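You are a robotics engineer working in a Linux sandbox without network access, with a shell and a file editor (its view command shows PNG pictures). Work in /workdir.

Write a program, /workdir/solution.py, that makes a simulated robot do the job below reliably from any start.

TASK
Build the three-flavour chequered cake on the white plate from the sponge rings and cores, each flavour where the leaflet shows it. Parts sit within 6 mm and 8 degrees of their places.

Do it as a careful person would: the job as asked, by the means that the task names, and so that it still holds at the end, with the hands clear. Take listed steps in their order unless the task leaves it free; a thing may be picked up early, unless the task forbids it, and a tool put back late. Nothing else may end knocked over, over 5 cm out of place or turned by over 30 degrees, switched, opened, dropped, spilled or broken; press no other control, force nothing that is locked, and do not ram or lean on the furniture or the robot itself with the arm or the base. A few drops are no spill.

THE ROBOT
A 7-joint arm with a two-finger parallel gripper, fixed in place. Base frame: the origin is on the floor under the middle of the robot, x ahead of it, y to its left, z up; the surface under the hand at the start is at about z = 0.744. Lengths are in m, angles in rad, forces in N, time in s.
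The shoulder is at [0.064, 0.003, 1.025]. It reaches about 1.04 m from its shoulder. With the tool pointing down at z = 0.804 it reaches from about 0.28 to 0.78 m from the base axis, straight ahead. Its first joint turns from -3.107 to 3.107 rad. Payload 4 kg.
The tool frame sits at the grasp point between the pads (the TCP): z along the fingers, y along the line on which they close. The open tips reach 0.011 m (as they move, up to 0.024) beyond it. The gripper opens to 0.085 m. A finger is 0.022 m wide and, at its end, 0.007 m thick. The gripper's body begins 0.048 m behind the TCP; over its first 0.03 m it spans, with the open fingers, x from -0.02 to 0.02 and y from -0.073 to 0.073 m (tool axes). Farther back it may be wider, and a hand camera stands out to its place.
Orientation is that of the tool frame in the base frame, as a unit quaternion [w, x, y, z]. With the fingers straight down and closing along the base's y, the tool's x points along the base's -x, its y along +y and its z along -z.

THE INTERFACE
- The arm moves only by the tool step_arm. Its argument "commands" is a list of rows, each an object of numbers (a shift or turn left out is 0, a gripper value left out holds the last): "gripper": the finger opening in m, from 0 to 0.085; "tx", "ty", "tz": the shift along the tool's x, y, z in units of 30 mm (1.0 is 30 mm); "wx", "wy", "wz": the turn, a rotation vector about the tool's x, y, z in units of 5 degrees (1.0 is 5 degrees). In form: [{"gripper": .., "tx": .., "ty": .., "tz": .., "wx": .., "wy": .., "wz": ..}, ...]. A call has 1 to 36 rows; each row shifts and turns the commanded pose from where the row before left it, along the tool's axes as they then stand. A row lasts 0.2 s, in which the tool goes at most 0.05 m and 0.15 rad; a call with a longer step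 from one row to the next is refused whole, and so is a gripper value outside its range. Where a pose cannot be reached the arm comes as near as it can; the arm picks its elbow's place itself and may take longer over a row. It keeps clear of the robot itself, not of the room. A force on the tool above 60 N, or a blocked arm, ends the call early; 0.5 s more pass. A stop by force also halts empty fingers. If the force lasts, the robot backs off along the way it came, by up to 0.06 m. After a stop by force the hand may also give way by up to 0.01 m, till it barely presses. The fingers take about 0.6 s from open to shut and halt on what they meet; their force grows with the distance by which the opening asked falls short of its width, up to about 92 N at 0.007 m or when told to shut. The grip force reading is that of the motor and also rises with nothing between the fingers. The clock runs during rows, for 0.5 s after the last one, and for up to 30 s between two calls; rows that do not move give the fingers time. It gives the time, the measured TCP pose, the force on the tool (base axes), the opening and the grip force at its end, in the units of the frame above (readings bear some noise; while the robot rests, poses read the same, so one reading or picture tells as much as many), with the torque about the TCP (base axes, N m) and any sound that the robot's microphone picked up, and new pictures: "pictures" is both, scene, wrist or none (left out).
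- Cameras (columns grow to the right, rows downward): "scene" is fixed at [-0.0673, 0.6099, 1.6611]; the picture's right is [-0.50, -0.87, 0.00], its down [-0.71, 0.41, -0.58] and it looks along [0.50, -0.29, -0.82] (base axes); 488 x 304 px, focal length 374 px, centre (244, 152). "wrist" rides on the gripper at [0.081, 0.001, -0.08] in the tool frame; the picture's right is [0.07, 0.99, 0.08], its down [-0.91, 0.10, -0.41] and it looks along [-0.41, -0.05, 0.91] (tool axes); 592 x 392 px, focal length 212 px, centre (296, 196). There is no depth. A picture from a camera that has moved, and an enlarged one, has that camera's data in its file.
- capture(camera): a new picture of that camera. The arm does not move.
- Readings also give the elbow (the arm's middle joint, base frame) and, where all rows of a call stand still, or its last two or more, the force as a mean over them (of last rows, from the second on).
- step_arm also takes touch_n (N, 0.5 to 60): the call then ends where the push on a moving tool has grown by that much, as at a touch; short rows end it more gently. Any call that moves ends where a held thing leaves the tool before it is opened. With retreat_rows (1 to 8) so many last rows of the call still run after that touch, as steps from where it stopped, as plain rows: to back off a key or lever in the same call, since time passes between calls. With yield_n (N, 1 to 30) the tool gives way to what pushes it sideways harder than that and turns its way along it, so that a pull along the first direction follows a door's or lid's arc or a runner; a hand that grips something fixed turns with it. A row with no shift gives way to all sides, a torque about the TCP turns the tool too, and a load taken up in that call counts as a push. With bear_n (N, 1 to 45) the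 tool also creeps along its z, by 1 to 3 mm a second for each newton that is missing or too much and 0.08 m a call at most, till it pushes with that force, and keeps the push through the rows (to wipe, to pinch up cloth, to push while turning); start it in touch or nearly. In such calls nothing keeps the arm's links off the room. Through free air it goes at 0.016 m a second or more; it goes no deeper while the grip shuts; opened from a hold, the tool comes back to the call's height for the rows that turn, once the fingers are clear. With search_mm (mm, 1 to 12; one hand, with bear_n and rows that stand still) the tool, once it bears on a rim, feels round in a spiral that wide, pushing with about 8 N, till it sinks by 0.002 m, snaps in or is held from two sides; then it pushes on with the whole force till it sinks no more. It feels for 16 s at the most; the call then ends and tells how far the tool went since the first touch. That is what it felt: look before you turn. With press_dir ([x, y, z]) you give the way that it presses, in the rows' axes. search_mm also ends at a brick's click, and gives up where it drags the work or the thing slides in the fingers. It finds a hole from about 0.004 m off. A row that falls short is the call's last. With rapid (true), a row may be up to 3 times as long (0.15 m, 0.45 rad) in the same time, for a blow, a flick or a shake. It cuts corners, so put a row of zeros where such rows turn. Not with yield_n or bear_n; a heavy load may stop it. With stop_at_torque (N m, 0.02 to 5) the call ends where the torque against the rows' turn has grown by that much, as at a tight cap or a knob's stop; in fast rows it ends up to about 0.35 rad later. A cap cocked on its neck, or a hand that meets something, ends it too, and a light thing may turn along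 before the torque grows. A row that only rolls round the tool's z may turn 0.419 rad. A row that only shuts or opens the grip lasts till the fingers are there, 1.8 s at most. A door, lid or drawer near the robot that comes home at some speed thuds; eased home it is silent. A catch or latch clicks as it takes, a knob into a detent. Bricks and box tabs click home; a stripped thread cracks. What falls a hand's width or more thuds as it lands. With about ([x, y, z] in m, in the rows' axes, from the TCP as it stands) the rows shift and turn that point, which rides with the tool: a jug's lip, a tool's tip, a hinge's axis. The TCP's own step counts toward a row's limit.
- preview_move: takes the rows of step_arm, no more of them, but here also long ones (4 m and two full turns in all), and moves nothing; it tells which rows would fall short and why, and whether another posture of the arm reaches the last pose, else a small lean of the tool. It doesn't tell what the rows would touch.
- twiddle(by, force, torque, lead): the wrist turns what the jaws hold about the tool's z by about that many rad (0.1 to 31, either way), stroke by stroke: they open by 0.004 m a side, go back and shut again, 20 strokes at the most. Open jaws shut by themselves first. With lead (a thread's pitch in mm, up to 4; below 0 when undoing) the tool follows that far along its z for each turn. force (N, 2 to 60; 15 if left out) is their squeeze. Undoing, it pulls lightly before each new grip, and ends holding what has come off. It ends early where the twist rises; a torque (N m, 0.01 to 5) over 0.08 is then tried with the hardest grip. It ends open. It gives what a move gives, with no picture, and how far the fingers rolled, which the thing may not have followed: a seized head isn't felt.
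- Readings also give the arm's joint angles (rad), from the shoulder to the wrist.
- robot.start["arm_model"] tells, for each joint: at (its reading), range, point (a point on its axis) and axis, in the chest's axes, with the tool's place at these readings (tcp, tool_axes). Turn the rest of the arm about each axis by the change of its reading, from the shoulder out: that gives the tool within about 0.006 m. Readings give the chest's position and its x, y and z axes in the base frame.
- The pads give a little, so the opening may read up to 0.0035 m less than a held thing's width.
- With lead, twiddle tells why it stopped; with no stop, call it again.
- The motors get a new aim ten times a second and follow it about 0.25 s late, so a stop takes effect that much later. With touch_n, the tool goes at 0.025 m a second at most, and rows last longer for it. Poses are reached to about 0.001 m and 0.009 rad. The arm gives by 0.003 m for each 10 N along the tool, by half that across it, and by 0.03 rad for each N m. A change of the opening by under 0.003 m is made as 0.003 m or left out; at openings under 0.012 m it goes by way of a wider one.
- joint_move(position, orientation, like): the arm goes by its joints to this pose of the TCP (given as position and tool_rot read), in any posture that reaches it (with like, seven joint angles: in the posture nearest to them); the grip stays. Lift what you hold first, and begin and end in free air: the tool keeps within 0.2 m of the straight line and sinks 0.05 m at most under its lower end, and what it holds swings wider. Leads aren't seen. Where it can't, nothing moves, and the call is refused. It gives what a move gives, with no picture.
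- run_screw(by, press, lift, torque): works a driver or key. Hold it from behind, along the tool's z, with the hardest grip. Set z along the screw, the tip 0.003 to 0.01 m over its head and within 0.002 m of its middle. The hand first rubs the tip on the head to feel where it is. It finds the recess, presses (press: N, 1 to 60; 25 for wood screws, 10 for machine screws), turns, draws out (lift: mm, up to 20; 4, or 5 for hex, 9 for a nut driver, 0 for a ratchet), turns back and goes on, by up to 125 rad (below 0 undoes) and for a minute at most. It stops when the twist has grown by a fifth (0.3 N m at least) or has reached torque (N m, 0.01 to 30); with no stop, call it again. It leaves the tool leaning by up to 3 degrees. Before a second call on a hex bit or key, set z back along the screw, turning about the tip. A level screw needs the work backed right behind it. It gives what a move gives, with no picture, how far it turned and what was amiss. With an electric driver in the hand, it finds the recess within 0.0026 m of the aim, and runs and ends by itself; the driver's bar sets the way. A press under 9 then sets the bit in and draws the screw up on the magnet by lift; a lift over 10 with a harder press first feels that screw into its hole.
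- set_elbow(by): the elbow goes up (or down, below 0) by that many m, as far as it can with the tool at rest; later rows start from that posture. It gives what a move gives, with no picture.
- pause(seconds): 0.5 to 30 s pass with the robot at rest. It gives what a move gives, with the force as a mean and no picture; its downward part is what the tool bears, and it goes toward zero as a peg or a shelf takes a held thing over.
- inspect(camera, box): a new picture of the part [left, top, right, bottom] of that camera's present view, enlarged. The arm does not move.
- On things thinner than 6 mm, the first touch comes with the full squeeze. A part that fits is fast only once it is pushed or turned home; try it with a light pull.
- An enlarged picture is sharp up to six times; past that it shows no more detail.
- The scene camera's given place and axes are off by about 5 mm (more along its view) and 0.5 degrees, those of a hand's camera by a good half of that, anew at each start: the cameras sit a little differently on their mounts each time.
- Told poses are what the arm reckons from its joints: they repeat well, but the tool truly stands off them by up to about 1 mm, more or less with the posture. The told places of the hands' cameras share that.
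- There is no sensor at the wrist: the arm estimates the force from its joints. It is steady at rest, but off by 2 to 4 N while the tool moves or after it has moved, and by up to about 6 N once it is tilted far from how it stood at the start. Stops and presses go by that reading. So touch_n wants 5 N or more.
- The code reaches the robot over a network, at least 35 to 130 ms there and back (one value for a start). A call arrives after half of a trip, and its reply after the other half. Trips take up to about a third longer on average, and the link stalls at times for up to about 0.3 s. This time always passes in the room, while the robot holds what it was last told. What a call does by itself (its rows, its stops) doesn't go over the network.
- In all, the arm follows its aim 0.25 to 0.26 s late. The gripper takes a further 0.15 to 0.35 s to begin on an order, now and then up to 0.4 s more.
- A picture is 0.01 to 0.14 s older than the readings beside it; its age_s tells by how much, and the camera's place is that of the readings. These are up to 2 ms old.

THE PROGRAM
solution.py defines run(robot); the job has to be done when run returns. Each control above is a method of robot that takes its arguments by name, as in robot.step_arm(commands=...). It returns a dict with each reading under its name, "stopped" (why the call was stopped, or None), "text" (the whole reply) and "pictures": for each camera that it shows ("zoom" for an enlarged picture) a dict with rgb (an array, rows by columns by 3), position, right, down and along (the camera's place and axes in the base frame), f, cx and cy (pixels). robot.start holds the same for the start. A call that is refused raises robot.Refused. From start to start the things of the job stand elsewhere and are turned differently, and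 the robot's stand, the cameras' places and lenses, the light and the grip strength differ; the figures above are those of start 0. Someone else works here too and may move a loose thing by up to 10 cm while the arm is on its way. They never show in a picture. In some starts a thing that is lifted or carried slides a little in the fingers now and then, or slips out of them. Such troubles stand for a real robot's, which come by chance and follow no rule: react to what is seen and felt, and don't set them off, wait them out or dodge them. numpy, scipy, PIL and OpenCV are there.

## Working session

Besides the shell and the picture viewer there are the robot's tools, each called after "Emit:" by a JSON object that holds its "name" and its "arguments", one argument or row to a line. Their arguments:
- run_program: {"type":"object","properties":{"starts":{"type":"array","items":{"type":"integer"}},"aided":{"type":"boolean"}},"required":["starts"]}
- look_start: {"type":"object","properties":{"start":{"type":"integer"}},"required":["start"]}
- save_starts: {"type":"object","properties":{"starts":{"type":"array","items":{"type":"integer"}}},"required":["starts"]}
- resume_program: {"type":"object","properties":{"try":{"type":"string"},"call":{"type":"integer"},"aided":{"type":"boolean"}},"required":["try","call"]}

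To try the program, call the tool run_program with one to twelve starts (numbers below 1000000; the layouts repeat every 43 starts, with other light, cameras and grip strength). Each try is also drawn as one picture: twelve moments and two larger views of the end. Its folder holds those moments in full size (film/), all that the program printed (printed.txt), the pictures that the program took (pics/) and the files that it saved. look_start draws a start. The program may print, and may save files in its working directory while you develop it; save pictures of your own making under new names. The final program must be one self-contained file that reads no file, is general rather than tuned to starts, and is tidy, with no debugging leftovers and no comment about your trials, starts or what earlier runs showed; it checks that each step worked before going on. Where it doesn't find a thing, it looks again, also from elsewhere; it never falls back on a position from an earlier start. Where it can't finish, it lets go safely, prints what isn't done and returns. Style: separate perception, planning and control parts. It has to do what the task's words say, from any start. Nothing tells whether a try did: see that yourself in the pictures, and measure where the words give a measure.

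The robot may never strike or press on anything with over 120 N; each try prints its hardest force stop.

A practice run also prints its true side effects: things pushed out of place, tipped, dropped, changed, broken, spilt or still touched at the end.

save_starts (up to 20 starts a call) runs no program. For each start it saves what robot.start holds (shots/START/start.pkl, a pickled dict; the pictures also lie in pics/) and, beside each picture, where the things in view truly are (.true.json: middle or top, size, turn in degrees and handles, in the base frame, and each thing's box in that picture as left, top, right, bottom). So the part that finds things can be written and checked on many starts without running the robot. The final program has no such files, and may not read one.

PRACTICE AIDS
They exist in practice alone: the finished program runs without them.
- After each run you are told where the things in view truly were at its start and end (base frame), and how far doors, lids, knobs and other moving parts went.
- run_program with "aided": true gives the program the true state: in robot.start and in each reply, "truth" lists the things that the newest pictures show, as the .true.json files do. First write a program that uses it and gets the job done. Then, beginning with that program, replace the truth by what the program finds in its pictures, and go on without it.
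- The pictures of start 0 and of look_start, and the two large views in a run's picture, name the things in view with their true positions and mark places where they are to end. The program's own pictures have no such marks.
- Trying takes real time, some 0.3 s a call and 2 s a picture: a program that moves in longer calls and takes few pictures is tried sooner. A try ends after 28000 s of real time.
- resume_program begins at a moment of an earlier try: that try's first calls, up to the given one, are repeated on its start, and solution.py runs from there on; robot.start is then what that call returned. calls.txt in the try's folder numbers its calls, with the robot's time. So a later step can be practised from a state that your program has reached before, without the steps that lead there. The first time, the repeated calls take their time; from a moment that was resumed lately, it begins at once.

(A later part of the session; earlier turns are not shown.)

View /workdir/v/a.png

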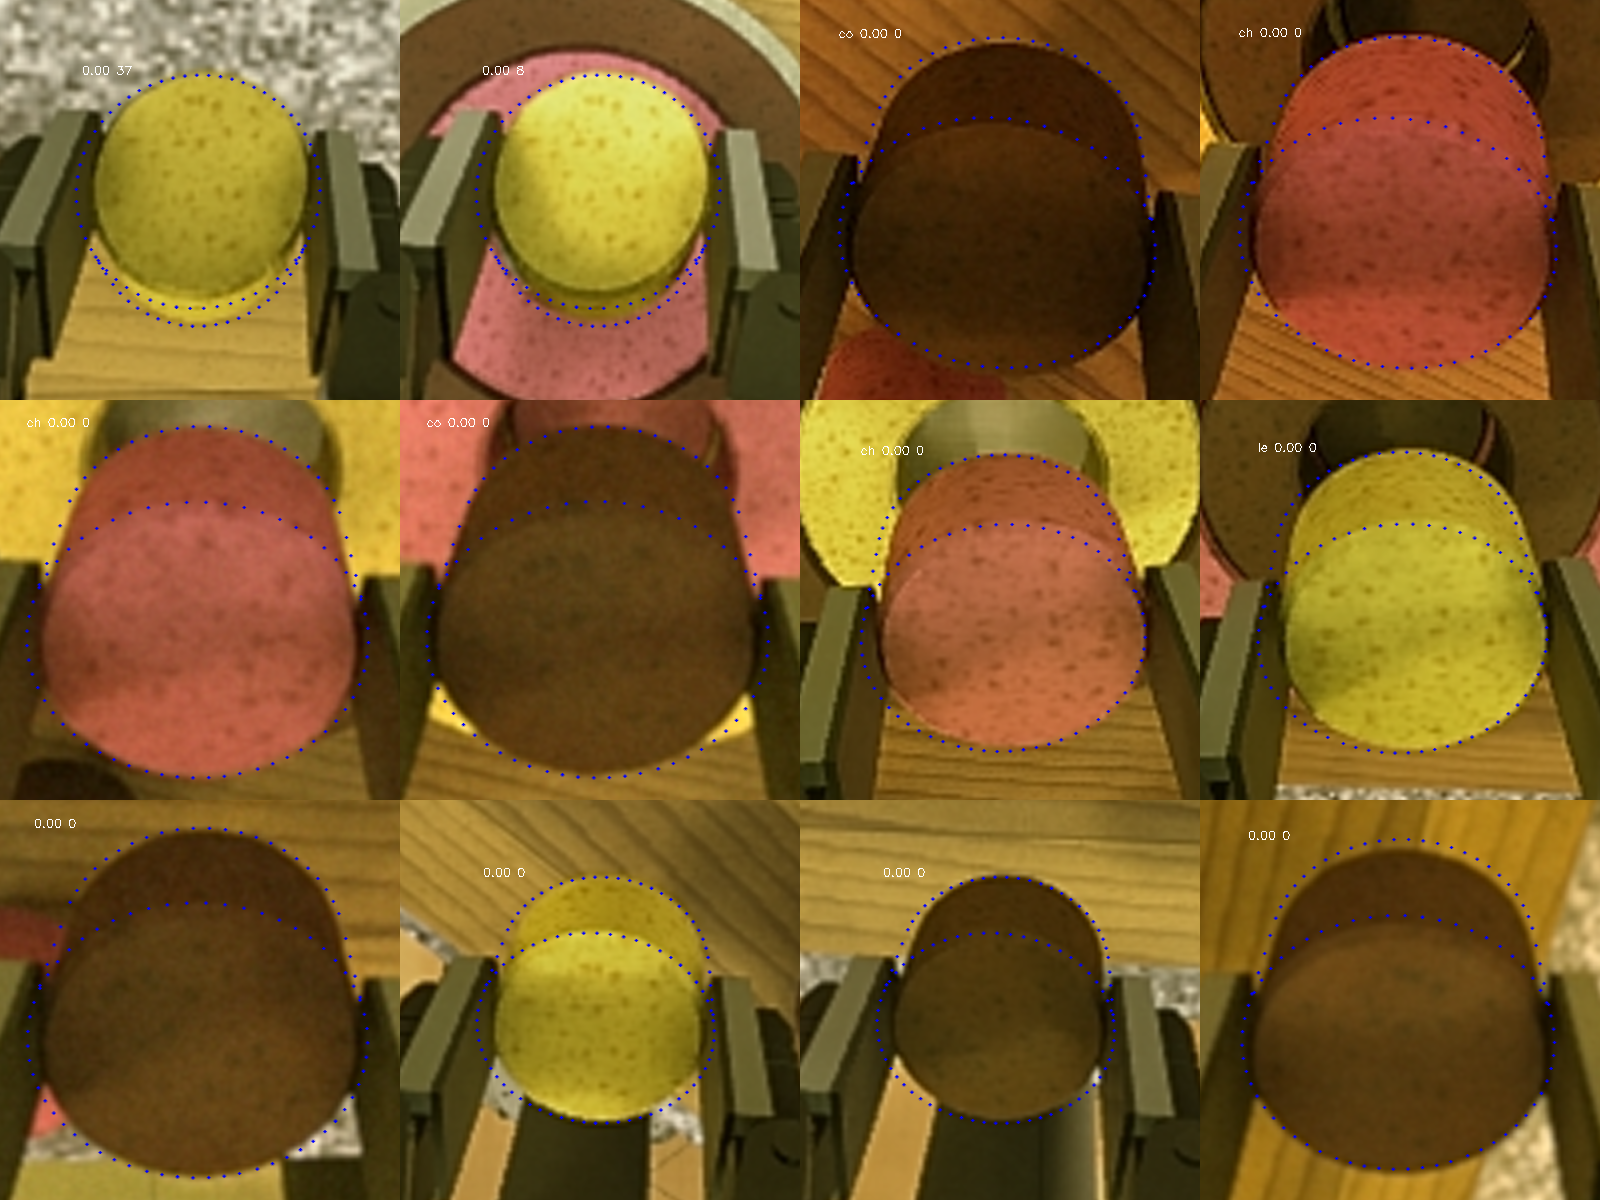

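```bash
cd /workdir && cat mk.sh && wc -l src/*.py && cat src/a_head.py src/b_view.py
```

```text
#!/bin/sh
# mk.sh            -> final program;  mk.sh debug [extra files] -> with the debugging wrapper
cd /workdir
if [ "$1" = debug ]; then shift; cat src/[a-h]_*.py "$@" src/z_debug.py > solution.py; else cat src/[a-h]_*.py > solution.py; fi
python3 -m py_compile solution.py && python3 -m pyflakes solution.py 2>/dev/null; awk 'length>100{print FILENAME": "FNR}' src/[a-h]_*.py; wc -l solution.py
  138 src/a_head.py
  108 src/aided_build.py
  273 src/b_view.py
  307 src/c_find.py
  120 src/d_leaf.py
   75 src/e_scene.py
  259 src/f_plan.py
   89 src/g_arm.py
  312 src/h_job.py
   67 src/x_base.py
   91 src/x_collect.py
   63 src/z_debug.py
 1902 total
"""Builds the three-flavour chequered cake on the white plate, as the leaflet shows it.

The file has five parts: geometry, perception (pictures to poses and flavours), planning
(poses to grasps), control (grasps to rows for the arm) and the job that ties them together.
Lengths are in metres and angles in radians, in the robot's base frame.
"""
from contextlib import suppress
from copy import copy
from dataclasses import dataclass, field, replace
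from itertools import product
from typing import NamedTuple

import cv2
import numpy as np
from scipy.optimize import linear_sum_assignment
from scipy.spatial.transform import Rotation

# ======================================================================================
# Geometry
# ======================================================================================

UP = np.array([0.0, 0.0, 1.0])
KINDS = ("large ring", "small ring", "core")
FLAVOURS = ("cocoa", "lemon", "cherry")

# Outer radius, inner radius and height at scale 1. Of the plate only the rim is modelled.
SHAPES = {
    "large ring": (0.069, 0.0461, 0.025),
    "small ring": (0.0452, 0.0231, 0.025),
    "core": (0.02215, 0.0, 0.025),
    "plate": (0.0863, 0.0, 0.003),
}
CHAMFER = 0.0013
RIM_OVER_BOARD = 0.013
RIM_OVER_PLATE_FLOOR = 0.004
BOARD_THICKNESS = 0.0175
COUNTER_LEVEL = 0.744  # a first guess only


def unit(vectors):
    return vectors / np.maximum(np.linalg.norm(vectors, axis=-1, keepdims=True), 1e-12)


def turn(rotation_vector):
    return Rotation.from_rotvec(rotation_vector).as_matrix()


def turn_vector(matrix):
    return Rotation.from_matrix(matrix).as_rotvec()


def angle(a, b):
    return float(np.arccos(np.clip(a @ b, -1, 1)))


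def swing(a, b):
    """The rotation vector that takes direction a to direction b by the shortest way."""
    return unit(np.cross(a, b)) * angle(a, b)


def level_direction(heading):
    return np.array([np.cos(heading), np.sin(heading), 0.0])


def level_distance(a, b):
    return float(np.linalg.norm((a - b)[:2]))


def tip_length(opening):
    """How far the fingertips reach beyond the TCP; they swing on an arc as the jaws move."""
    return np.sqrt(0.0572 ** 2 - (opening / 2 - 0.005) ** 2) - 0.0327


class Pose(NamedTuple):
    """A pose of the tool; the columns of `axes` are its x, y and z."""
    position: np.ndarray
    axes: np.ndarray

    def shifted(self, shift):
        return Pose(self.position + shift, self.axes)

    def to_base(self, points):
        return self.position + points @ self.axes.T

    def inverse(self):
        return Pose(-self.position @ self.axes, self.axes.T)


@dataclass(eq=False)
class Body:
    """A ring, a core or the plate's rim, and what a picture told about it."""
    kind: str
    centre: np.ndarray
    scale: float = 1.0
    axis: np.ndarray = field(default_factory=UP.copy)
    support: float = 0.0
    colour: np.ndarray = None
    flavour: str = None

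    @property
    def name(self):
        return self.kind, self.flavour

    @property
    def radius(self):
        return SHAPES[self.kind][0] * self.scale

    @property
    def hole(self):
        return SHAPES[self.kind][1] * self.scale

    @property
    def height(self):
        return SHAPES[self.kind][2] * self.scale

    @property
    def tilt(self):
        return float(np.arccos(min(1.0, abs(self.axis[2]))))

    def shifted(self, shift):
        return replace(self, centre=self.centre + shift)

    def carried(self, pose):
        return replace(self, centre=pose.to_base(self.centre), axis=pose.axes @ self.axis)

    def distance(self, points):
        """The distance of points from the surface, below zero inside."""
        offset = points - self.centre
        along = offset @ self.axis
        across = np.sqrt(np.maximum((offset ** 2).sum(-1) - along ** 2, 0))
        radial = across - self.radius
        if self.hole:
            radial = np.maximum(radial, self.hole - across)
        axial = np.abs(along) - self.height / 2
        outside = np.hypot(np.maximum(radial, 0), np.maximum(axial, 0))
        return outside + np.minimum(np.maximum(radial, axial), 0)


# ======================================================================================
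# Perception
# ======================================================================================

class View:
    """A picture of the wrist camera, with a mask of what the hand hides in it."""

    def __init__(self, picture, tool, opening, mount_error):
        self.rgb = picture["rgb"].astype(np.float32)
        self.eye = np.array(picture["position"], float)
        self.axes = np.array([picture["right"], picture["down"], picture["along"]], float)
        self.focal = picture["f"]
        self.middle = np.array([picture["cx"], picture["cy"]]) - 0.5
        self.tool = tool
        self.correct(mount_error)
        self.clear = np.zeros(self.rgb.shape[:2], np.uint8)
        self.clear[2:-2, 2:-2] = 1
        self._hide_hand(opening)

    def correct(self, error):
        """Shifts and turns the camera by six numbers, given in its own axes."""
        self.eye = self.eye + error[:3] @ self.axes
        self.axes = turn(-error[3:]) @ self.axes

    def project(self, points):
        local = (points - self.eye) @ self.axes.T
        return self.middle + self.focal * local[..., :2] / np.maximum(local[..., 2:], 1e-3)

    def sample(self, pixels):
        """The colours at a two-dimensional array of pixel positions."""
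        return cv2.remap(self.rgb, pixels.astype(np.float32), None, cv2.INTER_LINEAR,
                         borderMode=cv2.BORDER_REPLICATE)

    def shows(self, pixels):
        limit = np.array(self.clear.shape[::-1]) - 1
        index = np.clip(np.rint(pixels), 0, limit).astype(int)
        return self.clear[index[..., 1], index[..., 0]] > 0

    def without(self, bodies):
        """This view with some bodies masked out, to measure what lies behind them."""
        view = copy(self)
        view.clear = self.clear.copy()
        for body in bodies:
            frame = facing_frame(body, self.eye)
            covered = self._hull(np.vstack([circle(body, frame, body.radius + 0.002, side)
                                            for side in (1, -1)]))
            if body.hole:
                top, bottom = (self._hull(circle(body, frame, body.hole - 0.002, side))
                               for side in (1, -1))
                covered &= ~(top & bottom)
            view.clear[covered] = 0
        return view

    def _hide_hand(self, opening):
        pad, tip = opening / 2, tip_length(opening)
        # Cuts through a finger: half width along x, inner and outer y, and z.
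        fingertip = [(0.013, pad + 0.003, pad + 0.009, tip + 0.002),
                     (0.013, pad + 0.003, pad + 0.016, tip - 0.012),
                     (0.013, pad, pad + 0.016, tip - 0.04)]
        linkage = [(0.021, pad + 0.001, pad + 0.033, tip - 0.038),
                   (0.022, 0.005, 0.078, -0.07), (0.022, 0.005, 0.078, -0.085)]
        palm = [(0.038, 0.0, 0.04, -0.068), (0.038, 0.0, 0.04, -0.085)]
        for cuts, side in product((fingertip, linkage, palm), (1, -1)):
            corners = np.array([(sign * x, side * y, z) for x, *ys, z in cuts
                                for y in ys for sign in (1, -1)])
            self.clear[self._hull(self.tool.to_base(corners))] = 0

    def _hull(self, points):
        pixels = np.clip(np.rint(self.project(points)), -5000, 5000).astype(np.int32)
        return cv2.fillConvexPoly(np.zeros_like(self.clear), cv2.convexHull(pixels), 1) > 0


# ---- Fitting a body's outline to the edges in a picture -------------------------------

ROUND = np.linspace(0, 2 * np.pi, 60, endpoint=False)
COS, SIN = np.cos(ROUND), np.sin(ROUND)
CLEAR_EDGE = 0.03  # relative change of colour per pixel


def facing_frame(body, eye):
    """Rows x, y, z of the body's frame in which the eye lies at y = 0 and x, z > 0."""
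    sight = eye - body.centre
    z = body.axis if sight @ body.axis > 0 else -body.axis
    y = unit(np.cross(z, sight + [1e-7, 2e-7, 0]))
    return np.array([np.cross(y, z), y, z])


def circle(body, frame, radius, side):
    """Points round the face that is turned to the eye (side 1) or away from it (-1)."""
    local = np.c_[radius * COS, radius * SIN, np.full_like(COS, side * body.height / 2)]
    return body.centre + local @ frame


def outline(body, eye):
    """Points on the edges that the eye sees, their directions, and how sharp they are."""
    frame = facing_frame(body, eye)
    out, _, over = frame @ (eye - body.centre)
    half, chamfer = body.height / 2, CHAMFER * body.scale
    tangents = np.c_[-SIN, COS, 0 * COS]
    pieces = []
    for radius, outward in [(body.radius, 1), (body.hole, -1)][:2 if body.hole else 1]:
        facing = outward * (out * COS - radius)
        wall_seen = facing > 0
        flat_sight = np.abs(facing) > over - half
        for side in (1, -1):
            # The slope of the line of sight decides which border of the chamfer shows.
            crease = wall_seen & (side > 0)
            inset = chamfer * (flat_sight & ~crease)
            r, z = radius - outward * inset, side * (half - chamfer + inset)
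            seen = wall_seen | (side > 0)
            if body.kind == "plate":
                seen &= ~crease
            if side < 0 and outward < 0:
                share = body.height / (over + half)
                seen &= np.hypot(r * COS + share * (out - r * COS), (1 - share) * r * SIN) < radius
            sharpness = np.where(crease, 0.4, 1.0)
            pieces.append(np.c_[r * COS, r * SIN, z, tangents, sharpness][seen])
    if out > 1.5 * body.radius and body.kind != "plate":
        x = body.radius ** 2 / out
        y = np.sqrt(body.radius ** 2 - x ** 2)
        pieces.append([(x, side * y, z * half, 0, 0, 1, 1)
                       for side in (1, -1) for z in (-0.6, -0.2, 0.2, 0.6)])
    table = np.vstack(pieces)
    return body.centre + table[:, :3] @ frame, table[:, 3:6] @ frame, table[:, 6]


class Edges(NamedTuple):
    """The edges that were found beside a body's outline."""
    points: np.ndarray    # on the body
    slopes: np.ndarray    # pixels across the outline for each metre that a point shifts
    offsets: np.ndarray   # pixels from the outline to the edge
    weights: np.ndarray
    extent: float         # how much of the outline shows
    support: float        # the share of that which lies on a clear edge


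def in_sight(points, eye, others):
    """Which points no other body hides from the eye."""
    rays = points[:, None] + np.geomspace(0.003, 0.1, 14)[:, None] * unit(eye - points)[:, None]
    free = np.ones(len(points), bool)
    for other in others:
        free &= other.distance(rays).min(1) > -0.0005
    return free


def find_edges(view, body, reach, others=()):
    """Looks for the strongest edge within `reach` pixels of each point of the outline."""
    points, tangents, sharpness = outline(body, view.eye)
    pixels = view.project(points)
    shown = view.shows(pixels)
    if others:
        shown &= in_sight(points, view.eye, others)
    if shown.sum() < 8:
        return Edges(points[:0], points[:0], sharpness[:0], sharpness[:0], 0.0, 0.0)
    points, tangents, sharpness, pixels = (a[shown] for a in (points, tangents, sharpness, pixels))
    along = unit(view.project(points + 1e-4 * tangents) - pixels)
    across = along[:, ::-1] * [1, -1]

    steps = np.arange(-reach - 1.5, reach + 1.6, 0.5)
    lines = pixels[:, None] + steps[:, None] * across[:, None]
    colours = sum(view.sample(lines + k * along[:, None]) for k in (-1.5, 0, 1.5)) / 3
    change = (colours[:, 4:] + colours[:, 3:-1] - colours[:, 1:-3] - colours[:, :-4]) / 3
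    mean = cv2.blur(colours, (9, 1))[:, 2:-2] + 12
    # Shadows and grain change the brightness only, so that counts less than a change of hue.
    brightness = np.linalg.norm(mean, axis=2)
    shading = (change * mean).sum(2) / brightness
    strength = np.sqrt(np.maximum((change ** 2).sum(2) - 0.88 * shading ** 2, 0))
    strength /= brightness.mean(1, keepdims=True)

    before, here, after = strength[:, :-2], strength[:, 1:-1], strength[:, 2:]
    steps = steps[3:-3]
    peaks = here * ((here >= before) & (here > after) & view.shows(lines[:, 3:-3]))
    best = np.argmax(np.sqrt(peaks) * np.exp(-0.5 * (steps / reach) ** 2), axis=1)
    at = np.arange(len(best)), best
    bend = np.maximum(2 * here[at] - before[at] - after[at], 1e-6)
    offsets = steps[best] + np.clip(0.25 * (after[at] - before[at]) / bend, -0.25, 0.25)
    weights = sharpness * np.minimum(peaks[at] / CLEAR_EDGE, 1) ** 2

    depth = (points - view.eye) @ view.axes[2]
    radial = (across * (pixels - view.middle)).sum(1)
    slopes = np.c_[view.focal * across, -radial] @ view.axes / depth[:, None]
    leeway = np.maximum(1.0, 0.0008 * view.focal / depth)
    support = (weights * np.exp(-(offsets / leeway) ** 2)).sum() / sharpness.sum()
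    return Edges(points, slopes, offsets, weights, sharpness.sum(), support)


def joint_support(found):
    """The support of several outlines together; a short stretch alone proves little."""
    extent = sum(edges.extent for edges in found)
    return float(sum(edges.extent * edges.support for edges in found) / max(extent, 20))


def body_slopes(body, edges):
    """How the outline's pixels follow a shift and a turn of the body."""
    return np.c_[edges.slopes, np.cross(edges.points - body.centre, edges.slopes)]


def robust_step(slopes, found, reach, drift, slack):
    """A least-squares step that discounts outliers and holds `drift` within about `slack`."""
    slopes = np.vstack(slopes)
    offsets = np.concatenate([edges.offsets for edges in found])
    weights = np.concatenate([edges.weights for edges in found])
    step, stiffness = np.zeros(len(slack)), 1 / np.square(slack)
    for spread in (1.5 * reach, 0.75 * reach, 0.5 * reach):
        trust = weights / (1 + ((offsets - slopes @ step) / spread) ** 2) ** 2
        step = np.linalg.solve(slopes.T @ (slopes * trust[:, None]) + np.diag(stiffness),
                               slopes.T @ (trust * offsets) - stiffness * drift)
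    return step


def fit(views, guess, others, reaches, rise, tilt):
    """Moves a body onto its edges; `rise` and `tilt` tell how unsure its height and tilt are."""
    body, slack = guess, [0.02, 0.02, rise, tilt, tilt, tilt]
    for reach in reaches:
        found = [find_edges(view, body, reach, others) for view in views]
        drift = np.r_[body.centre - guess.centre, swing(guess.axis, body.axis)]
        step = robust_step([body_slopes(body, edges) for edges in found], found, reach, drift,
                           slack)
        body = replace(body, centre=body.centre + step[:3], axis=turn(step[3:]) @ body.axis)
    return replace(body, support=joint_support([find_edges(view, body, 3, others)
                                                for view in views]))


def fit_stack(views, bodies, shift):
    """Slides a stack of bodies, as one, onto its edges. Gives its shift and the support."""
    for reach in (8, 5, 3, 3):
        moved = [body.shifted(shift) for body in bodies]
        found = [find_edges(view, body, reach, [other for other in moved if other is not body])
                 for view, body in product(views, moved)]
        shift = shift + robust_step([edges.slopes for edges in found], found, reach, np.zeros(3),
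                                    [0.01, 0.01, 1e-6])
    return shift, joint_support(found)


def calibrate(views, bodies):
    """Fits the bodies, their common scale and the camera's mount to all views at once.

    The bodies and views are changed in place; the change of the mount is returned.
    """
    slack = np.concatenate([[0.05], [0.003] * 3, [0.006] * 3]
                           + [[0.02] * 3 + [0.3] * 3] * len(bodies)
                           + [[0.0003] * 3 + [0.0007] * 3] * len(views))
    total = np.zeros(len(slack))
    blocks = [slice(start, start + 6) for start in range(1, len(slack), 6)]
    mount, of_body, of_view = blocks[0], blocks[1:1 + len(bodies)], blocks[1 + len(bodies):]
    for index, reach in enumerate((7, 6, 5, 4, 3, 3, 3, 2, 2)):
        tables, found = [], []
        for (body, body_block), (view, view_block) in product(zip(bodies, of_body),
                                                              zip(views, of_view)):
            edges = find_edges(view, body, reach)
            if index > 3 and edges.support < 0.4:
                continue  # the body stood elsewhere when this picture was taken
            slopes = np.zeros((len(edges.points), len(slack)))
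            slopes[:, 0] = (edges.slopes * (edges.points - body.centre)).sum(1)
            slopes[:, body_block] = body_slopes(body, edges)
            slopes[:, mount] = slopes[:, view_block] = -np.c_[
                edges.slopes @ view.axes.T,
                np.cross(edges.points - view.eye, edges.slopes) @ view.axes.T]
            tables.append(slopes)
            found.append(edges)
        if not found:
            break
        step = robust_step(tables, found, reach, total, slack)
        total += step
        for body, block in zip(bodies, of_body):
            body.scale *= 1 + step[0]
            body.centre = body.centre + step[block][:3]
            body.axis = turn(step[block][3:]) @ body.axis
        for view, block in zip(views, of_view):
            view.correct(step[mount] + step[block])
    return total[mount]
```

```bash
cd /workdir && cat src/c_find.py src/d_leaf.py
```

```text
# ---- Finding the plate and the parts --------------------------------------------------

WORK_AREA = np.array([[0.2, -0.8], [1.0, 0.85]])
MAP_CELL = 0.0016
WELL_SUPPORTED = 0.5


class RoundnessMap:
    """The edges of a view, laid onto a level plane, in which circles can be looked for."""

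    def __init__(self, view, z):
        xs, ys = (np.arange(low, high, MAP_CELL) for low, high in WORK_AREA.T)
        self.points = np.dstack(np.broadcast_arrays(xs[:, None], ys, z))
        pixels = view.project(self.points)
        colours = cv2.GaussianBlur(view.sample(pixels), (0, 0), 1.0) + 12
        brightness = np.linalg.norm(colours, axis=2, keepdims=True)
        hue = colours / brightness
        dx, dy = ((change - 0.65 * hue * (change * hue).sum(2, keepdims=True)) / brightness
                  for change in np.gradient(colours, axis=(0, 1)))
        tensor = np.dstack([(dx * dx - dy * dy).sum(2), (2 * dx * dy).sum(2),
                            (dx * dx + dy * dy).sum(2)])
        tensor = cv2.GaussianBlur(tensor, (0, 0), 1.0) * view.shows(pixels)[..., None]
        self.directions = tensor[..., :2] / (tensor[..., 2:] + (0.6 * CLEAR_EDGE) ** 2)

    def centres(self, radii, count):
        """The likeliest middles of concentric circles with these radii."""
        size = int(max(radii) / MAP_CELL) + 4
        x, y = np.mgrid[-size:size + 1, -size:size + 1] * MAP_CELL
        band = sum(np.exp(-0.5 * ((np.hypot(x, y) - r) / MAP_CELL) ** 2) for r in radii if r)
        kernel = band / band.sum() * np.exp(2j * np.arctan2(y, x))
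        score = (cv2.filter2D(self.directions[..., 0], -1, kernel.real)
                 + cv2.filter2D(self.directions[..., 1], -1, kernel.imag))
        peaks = (score == cv2.dilate(score, np.ones((9, 9)))) & (score > 0.12)
        return self.points[peaks][np.argsort(-score[peaks])[:count]]


def share_shown(view, body):
    return view.shows(view.project(outline(body, view.eye)[0])).mean()


def face_pixels(view, body, shares=(0.3, 0.5, 0.7)):
    """Visible pixels round the near face, at shares of the way from its inner to its outer edge."""
    frame = facing_frame(body, view.eye)
    radii = body.hole + np.array(shares) * (body.radius - body.hole)
    pixels = view.project(np.vstack([circle(body, frame, radius, 1) for radius in radii]))
    return pixels[view.shows(pixels)]


def colours_at(view, pixels):
    return view.sample(pixels[None])[0] if len(pixels) else np.zeros((0, 3))


def stands_out(view, body):
    """Whether the body's face is smooth and of another colour than what lies around it."""
    face, around = face_pixels(view, body), face_pixels(view, body, (1.4, 1.7))
    if min(len(face), len(around)) < 30:
        return False
    inside, outside = (np.median(colours_at(view, pixels), axis=0) + 12
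                       for pixels in (face, around))
    grain = np.hypot(*((colours_at(view, face + step) - colours_at(view, face - step)).sum(1)
                       for step in np.eye(2)))
    ratio = np.log(inside / outside)
    contrast = np.hypot(ratio.std(), ratio.mean() / 3)
    return np.median(grain) < 0.1 * inside.sum() and contrast > 0.02


def measure(views, guess, others=(), reach=8, rise=0.01, tilt=0.3):
    """Fits a body to those of the views that show it, and notes its colour."""
    views = [view for view in views if share_shown(view, guess) > 0.25]
    if not views:
        return replace(guess, support=0.0)
    # A wide search can mistake a wall's upper edge for its lower one, so the tilt comes last.
    slid = fit(views, guess, others, (reach, 5, 3), rise, 0.001)
    body = fit(views, slid, others, (3, 2, 2), rise, tilt)
    if body.support < 0.75 and tilt > 0.1:
        body = best_supported([body, fit(views, guess, others, (reach, 6, 4, 3, 2), rise, tilt)])
    colours = np.vstack([colours_at(view, face_pixels(view, body)) for view in views])
    if not len(colours):
        return replace(guess, support=0.0)
    return replace(body, axis=body.axis * np.copysign(1, body.axis[2]),
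                   colour=np.median(colours, axis=0))


def steadied(body, axis):
    """The body with the expected axis, unless the measured one differs by more than noise."""
    askew = np.linalg.norm(np.cross(body.axis, axis)) * body.radius > 0.0025
    return body if askew else replace(body, axis=axis)


def best_supported(bodies):
    return max(bodies, key=lambda body: body.support, default=None)


def tipped_guesses(body):
    """The ways in which a part may lean on an edge or lie on its side."""
    tilts = {"large ring": (0.2,), "small ring": (0.35,), "core": (0.6, np.pi / 2)}[body.kind]
    return [replace(body, axis=turn(tilt * level_direction(heading)) @ UP)
            for tilt in tilts for heading in np.linspace(0, 2 * np.pi, 7, endpoint=False)]


def find_plate(view, rim_level):
    """The white plate in one view, with the scale that fits it, or None."""
    chart = RoundnessMap(view, rim_level)
    plates = [measure([view], Body("plate", centre, scale), tilt=0.01)
              for scale in np.arange(0.88, 1.13, 0.04)
              for centre in chart.centres([SHAPES["plate"][0] * scale], 3)]
    plate = best_supported(plate for plate in plates
                           if plate.support > WELL_SUPPORTED and is_white(view, plate))
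    if plate is None:
        return None
    stretch = (rim_level - view.eye[2]) / (plate.centre[2] - view.eye[2])
    return replace(plate, centre=view.eye + stretch * (plate.centre - view.eye),
                   scale=stretch * plate.scale)


def is_white(view, body):
    colours = colours_at(view, face_pixels(view, body, (0.3, 0.6, 0.9)))
    pale = (colours.min(1) > 0.45 * colours.max(1)) & (colours.max(1) > 100)
    return pale.sum() > 0.7 * max(len(pale), 20)


def clashes(body, other):
    """Whether a find is only another reading of a known body, or of that body's hole."""
    if body.radius > 0.8 * other.hole and np.linalg.norm(body.centre - other.centre) < 0.014:
        return True
    frame = facing_frame(body, body.centre + body.axis)
    inside = circle(body, frame, (body.radius + body.hole) / 2, 0)
    return other.distance(inside).min() < 0.004


# Hue in degrees and the logarithm of the brightness, each with its spread.
FLAVOUR_LOOKS = {"cocoa": (34, 7, -0.85, 0.22), "lemon": (51, 7, -0.1, 0.16),
                 "cherry": (8, 9, -0.14, 0.18)}
WORST_MISFIT = 25.0


def flavour_misfit(colour, flavour):
    hue, _, value = cv2.cvtColor(np.float32([[colour]]) / 255, cv2.COLOR_RGB2HSV)[0, 0]
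    usual_hue, hue_spread, usual_light, light_spread = FLAVOUR_LOOKS[flavour]
    return ((((hue - usual_hue + 180) % 360 - 180) / hue_spread) ** 2
            + ((np.log(value + 1e-3) - usual_light) / light_spread) ** 2)


def name_parts(bodies, names):
    """Matches bodies with names, each a kind and a flavour; some may stay without a match."""
    misfit = np.full((len(names), len(bodies)), WORST_MISFIT)
    for (i, (kind, flavour)), (j, body) in product(enumerate(names), enumerate(bodies)):
        if body.kind == kind:
            doubt = 50 * max(0.0, 0.8 - body.support)
            misfit[i, j] = min(WORST_MISFIT, flavour_misfit(body.colour, flavour) + doubt)
    return {names[i]: replace(bodies[j], flavour=names[i][1])
            for i, j in zip(*linear_sum_assignment(misfit)) if misfit[i, j] < WORST_MISFIT}


def could_be(body, names):
    return any(body.kind == kind and flavour_misfit(body.colour, flavour) < 2 * WORST_MISFIT
               for kind, flavour in names)


def recognised(body):
    return body.support > WELL_SUPPORTED and could_be(body, [body.name])


def find_parts(views, names, top_level, scale, known, is_possible):
    """Looks for the named parts besides the known bodies, at places that `is_possible` allows.

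    A find has to show in at least two of the views. Gives the parts found, by their names.
    """
    found = []

    def is_open(body):
        return is_possible(body.centre) and not any(clashes(body, other) for other in known + found)

    def claim(bodies, least):
        for body in sorted(bodies, key=lambda b: -b.support - 0.2 * bool(b.hole)):
            if (body.support > least and is_open(body)
                    and -0.04 < body.centre[2] - top_level < 0.025
                    and sum(stands_out(view, body) for view in views) > 1):
                found.append(body)
        return name_parts(found, names)

    sightings = []
    for view in views:
        chart = RoundnessMap(view, top_level)
        for kind in sorted({kind for kind, _ in names}):
            radius, hole, height = np.array(SHAPES[kind]) * scale
            guesses = [Body(kind, centre - UP * height / 2, scale)
                       for centre in chart.centres([radius, hole], 10 if hole else 50)]
            sightings += [(view, guess, measure([view], guess)) for guess in guesses
                          if is_open(guess) and stands_out(view, guess)]
    flat = [measure(views, body, known) for *_, body in sightings if body.support > 0.4]
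    named = claim(flat, 0.7)

    missing = [name for name in names if name not in named]
    tipped = [best_supported(measure([view], lean) for lean in tipped_guesses(guess))
              for view, guess, body in sightings
              if body.support > 0.25 and is_open(guess) and could_be(body, missing)]
    tipped = sorted(filter(is_open, tipped), key=lambda body: -body.support)[:5 * len(missing)]
    tipped = [measure(views, lean, known) for body in tipped
              if body.support > WELL_SUPPORTED for lean in [body] + tipped_guesses(body)]
    return claim(flat + tipped, 0.55)


def find_again(views, part, others=()):
    """A part at or close by its known pose, or None."""
    best = measure(views, part, others)
    if best.support < 0.75:
        shifts = 0.008 * np.vstack([np.eye(3), -np.eye(3)])
        guesses = tipped_guesses(part) + [part.shifted(shift) for shift in shifts]
        other = best_supported(measure(views, guess, others, reach=12) for guess in guesses)
        if other.support > best.support + 0.08:
            best = other
    return best if recognised(best) and any(stands_out(view, best) for view in views) else None


def has_colour(view, body, colour):
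    ratios = np.log((colours_at(view, face_pixels(view, body)) + 12) / (colour + 12))
    alike = np.hypot(ratios.std(1), ratios.mean(1) / 4) < 0.13
    return alike.sum() > 0.6 * max(len(alike), 60)


def find_at_seat(views, seat, stack):
    """The part that belongs in this seat, if it lies in it or just over it; else None."""
    bodies = [measure(views, seat.shifted(UP * rise), stack) for rise in np.arange(0, 0.03, 0.006)]
    return best_supported(body for body in bodies if body.support > 0.3
                          and any(has_colour(view, body, seat.colour) for view in views))


def find_stack(views, bodies):
    """How far the plate, with what is on it, stands from its known place; None if not seen."""
    def confirmed(shift, support):
        if len(bodies) > 1:
            return support > 0.45
        return support > 0.5 and any(is_white(view, bodies[0].shifted(shift)) for view in views)

    shift, support = fit_stack(views, bodies, np.zeros(3))
    if confirmed(shift, support):
        return shift
    top = [body for body in bodies if body.kind in ("plate", "large ring")][-1]
    chart = RoundnessMap(views[-1], top.centre[2] + top.height / 2)
    fits = [fit_stack(views, bodies, (centre - top.centre) * [1, 1, 0])
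            for centre in chart.centres([top.radius, top.hole], 12)
            if level_distance(centre, top.centre) < 0.22]
    fits = [found for found in fits if confirmed(*found)
            and find_edges(views[-1], bodies[0].shifted(found[0]), 3,
                           [body.shifted(found[0]) for body in bodies[1:]]).support > 0.4]
    return max(fits, key=lambda found: found[1])[0] if fits else None


class Board(NamedTuple):
    """The work board: the middle of its top, the heading of its short side, and half its size."""
    middle: np.ndarray
    heading: float
    half: np.ndarray

    @property
    def axes(self):
        return np.array([level_direction(self.heading), level_direction(self.heading + np.pi / 2)])

    def inset(self, points):
        """How far inside the board's edges points lie, seen from above."""
        return (self.half - np.abs((points - self.middle) @ self.axes.T)).min(-1)

    def distance(self, points):
        """The distance of points from the board and from the counter under it."""
        over = points[..., 2] - self.middle[2]
        return np.minimum(np.maximum(over, -self.inset(points) - 0.002), over + BOARD_THICKNESS)


def find_board(views, plate, bodies):
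    """Finds the board's four edges, where the colourful wood meets the grey counter."""
    origin = plate.centre - UP * RIM_OVER_BOARD * plate.scale
    cell = 0.002
    depths, widths = np.arange(-0.4, 0.3, cell), np.arange(-0.56, 0.56, cell)
    grid = np.dstack(np.meshgrid(depths, widths, indexing="ij"))
    points = origin + grid @ np.eye(2, 3)
    total, count = np.zeros((2,) + points.shape[:2])
    for view in views:
        pixels = view.project(points)
        colours = cv2.GaussianBlur(view.sample(pixels), (0, 0), 1.0) + 5
        shown = view.without(bodies).shows(pixels)
        total += shown * (1 - colours.min(2) / colours.max(2))
        count += shown
    saturation = np.where(count > 0, total / np.maximum(count, 1), np.nan)

    def edge_pair(rises, places, shortest, longest):
        apart = places - places[:, None]
        possible = (apart > shortest) & (apart < longest) & (places * places[:, None] < 0)
        score = np.where(possible, rises[:, None] - rises, -np.inf)
        first, last = np.unravel_index(np.argmax(score), score.shape)
        return score[first, last], first, last

    boards = []
    for heading in np.radians(np.arange(-28, 28.1, 0.5)):
        turned = (grid @ turn(-UP * heading)[:2, :2] - grid[0, 0]) / cell
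        chart = cv2.remap(saturation, turned[..., ::-1].astype(np.float32), None, cv2.INTER_LINEAR,
                          borderValue=np.nan)
        rises = np.nansum(np.gradient(chart, axis=0)[:, np.abs(widths) < 0.36], axis=1)
        long_score, near, far = edge_pair(rises, depths, 0.25, 0.35)
        rises = np.nansum(np.gradient(chart, axis=1)[near:far], axis=0)
        short_score, right, left = edge_pair(rises, widths, 0.65, 0.86)
        low, high = grid[near, right], grid[far, left]
        middle = origin + turn(UP * heading) @ np.r_[(low + high) / 2, 0]
        boards.append((long_score + short_score, Board(middle, heading, (high - low) / 2)))
    return max(boards, key=lambda found: found[0])[1]


# ---- Reading the leaflet --------------------------------------------------------------

SHEET_WIDTH, SHEET_HEIGHT, SHEET_SLOPE = 0.42, 0.302, np.radians(61)
SHEET_CELL = 0.002
PANEL_WIDTH, PANEL_HEIGHT = 0.1005, 0.087
PANELS_CORNER = (0.009, 0.030)
# Steps 2 to 10 each draw the part to add in full colour over the faded cake so far:
# how far under the panel's top its middle lies, its half width and its half height.
STEP_DRAWINGS = [(0.045, 0.029, 0.022), (0.041, 0.021, 0.018), (0.045, 0.012, 0.012),
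                 (0.044, 0.025, 0.020), (0.040, 0.018, 0.016), (0.047, 0.012, 0.012),
                 (0.042, 0.023, 0.018), (0.038, 0.016, 0.014), (0.047, 0.012, 0.012)]


class Sheet(NamedTuple):
    """The leaflet's printed face: its top left corner, and the way that it leans back."""
    corner: np.ndarray
    heading: float
    match: float = 0.0

    @property
    def axes(self):
        """Rows: to the right, down the sheet, and into it."""
        right = level_direction(self.heading - np.pi / 2)
        down = -level_direction(self.heading) * np.cos(SHEET_SLOPE) - UP * np.sin(SHEET_SLOPE)
        return np.array([right, down, np.cross(right, down)])

    @property
    def middle(self):
        return self.points(np.array([SHEET_WIDTH, SHEET_HEIGHT]) / 2)

    def points(self, spots):
        return self.corner + spots @ self.axes[:2]

    def distance(self, points):
        """The distance of points from the sheet and from its stand behind it."""
        half = np.array([SHEET_WIDTH, SHEET_HEIGHT, 0.17]) / 2
        beyond = np.abs((points - self.corner) @ self.axes.T - half) - half
        return np.linalg.norm(np.maximum(beyond, 0), axis=-1) + np.minimum(beyond.max(-1), 0)


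def panel_spot(panel, right, down):
    """The spot on the sheet that lies so far from the middle of a panel's upper edge."""
    row, column = divmod(panel, 4)
    return np.add(PANELS_CORNER, ((column + 0.5) * PANEL_WIDTH + right, row * PANEL_HEIGHT + down))


def sheet_template():
    """Where the sheet bears ink, whatever the flavours are."""
    ink = np.zeros((round(SHEET_HEIGHT / SHEET_CELL), round(SHEET_WIDTH / SHEET_CELL)), np.float32)

    def blot(spot, half_width, half_height, depth):
        size = (2 * half_width / SHEET_CELL, 2 * half_height / SHEET_CELL)
        cv2.ellipse(ink, (tuple(spot / SHEET_CELL), size, 0), depth, -1)

    for step, (down, half_width, half_height) in enumerate(STEP_DRAWINGS):
        panel, kind = step + 1, KINDS[step % 3]
        cake = (0.062, 0.039, 0.028) if kind == "core" else (0.056, 0.026, 0.023)
        blot(panel_spot(panel, 0, cake[0]), *cake[1:], 0.45 if step else 0.0)
        blot(panel_spot(panel, 0, down), half_width, half_height, 0.85)
        if kind == "large ring":
            blot(panel_spot(panel, 0, down), 0.63 * half_width, 0.42 * half_height, 0.2)
        blot(panel_spot(panel, 0.0395, 0.009), 0.008, 0.007, 0.7)
        blot(panel_spot(panel, -0.045, 0.009), 0.004, 0.008, 0.6)
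    blot(panel_spot(10, 0, 0.043), 0.035, 0.036, 0.85)
    blot(panel_spot(11, 0, 0.050), 0.028, 0.028, 0.85)
    ink[4:11, 7:107] = 0.4  # the title
    return cv2.GaussianBlur(ink, (0, 0), 1.0)


def match_sheet(view, template, middle, heading, margin):
    """The best place for the sheet in the plane through `middle`, up to `margin` to a side."""
    plane = Sheet(middle, heading)
    half_width, half_height = SHEET_WIDTH / 2 + margin, SHEET_HEIGHT / 2 + 0.02
    spots = np.dstack(np.meshgrid(np.arange(-half_width, half_width, SHEET_CELL),
                                  np.arange(-half_height, half_height, SHEET_CELL)))
    blue = cv2.GaussianBlur(view.sample(view.project(plane.points(spots)))[..., 2], (0, 0), 1.0)
    paper = cv2.blur(cv2.morphologyEx(blue, cv2.MORPH_CLOSE, np.ones((41, 41))), (9, 9))
    scores = cv2.matchTemplate(1 - (blue + 5) / (paper + 5), template, cv2.TM_CCOEFF_NORMED)
    _, match, _, (column, row) = cv2.minMaxLoc(scores)
    return Sheet(plane.points(spots[row, column]), heading, match)


def find_sheet(view, plate, counter_level):
    """The leaflet, which stands on the counter somewhere behind the plate, or None."""
    template = sheet_template()
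    middle = np.r_[plate.centre[:2] + [0.26, 0],
                   counter_level + SHEET_HEIGHT / 2 * np.sin(SHEET_SLOPE)]
    heading = 0.0
    for count, depth_step, heading_step, margin in ((6, 0.03, 0.09, 0.32), (2, 0.01, 0.035, 0.03),
                                                    (2, 0.004, 0.015, 0.02)):
        steps = range(-count, count + 1)
        sheet = max((match_sheet(view, template, middle + [i * depth_step, 0, 0],
                                 heading + j * heading_step, margin)
                     for i, j in product(steps, steps)), key=lambda found: found.match)
        middle, heading = sheet.middle, sheet.heading
    return sheet if sheet.match > 0.65 else None


def read_recipe(view, sheet):
    """The kind and flavour of each of the nine steps, or None where the colours are unclear."""
    colours = []
    for step, (down, half_width, half_height) in enumerate(STEP_DRAWINGS):
        spots = panel_spot(step + 1, 0, down) + 0.78 * np.c_[half_width * COS, half_height * SIN]
        pixels = view.project(sheet.points(spots))
        if view.shows(pixels).mean() < 0.7:
            return None
        colours.append(np.median(colours_at(view, pixels[view.shows(pixels)]), axis=0) + 1)
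    red, green, _ = np.transpose(colours)
    yellowness = green / red
    by_red = np.argsort(red)
    by_hue = sorted(by_red[3:], key=lambda step: yellowness[step])
    if (red[by_red[3]] < 1.15 * red[by_red[2]]
            or yellowness[by_hue[3]] < 1.1 * yellowness[by_hue[2]]):
        return None
    recipe = [(KINDS[step % 3],
               "cocoa" if step in by_red[:3] else "cherry" if step in by_hue[:3] else "lemon")
              for step in range(len(STEP_DRAWINGS))]
    return recipe if len(set(recipe)) == len(recipe) else None
```

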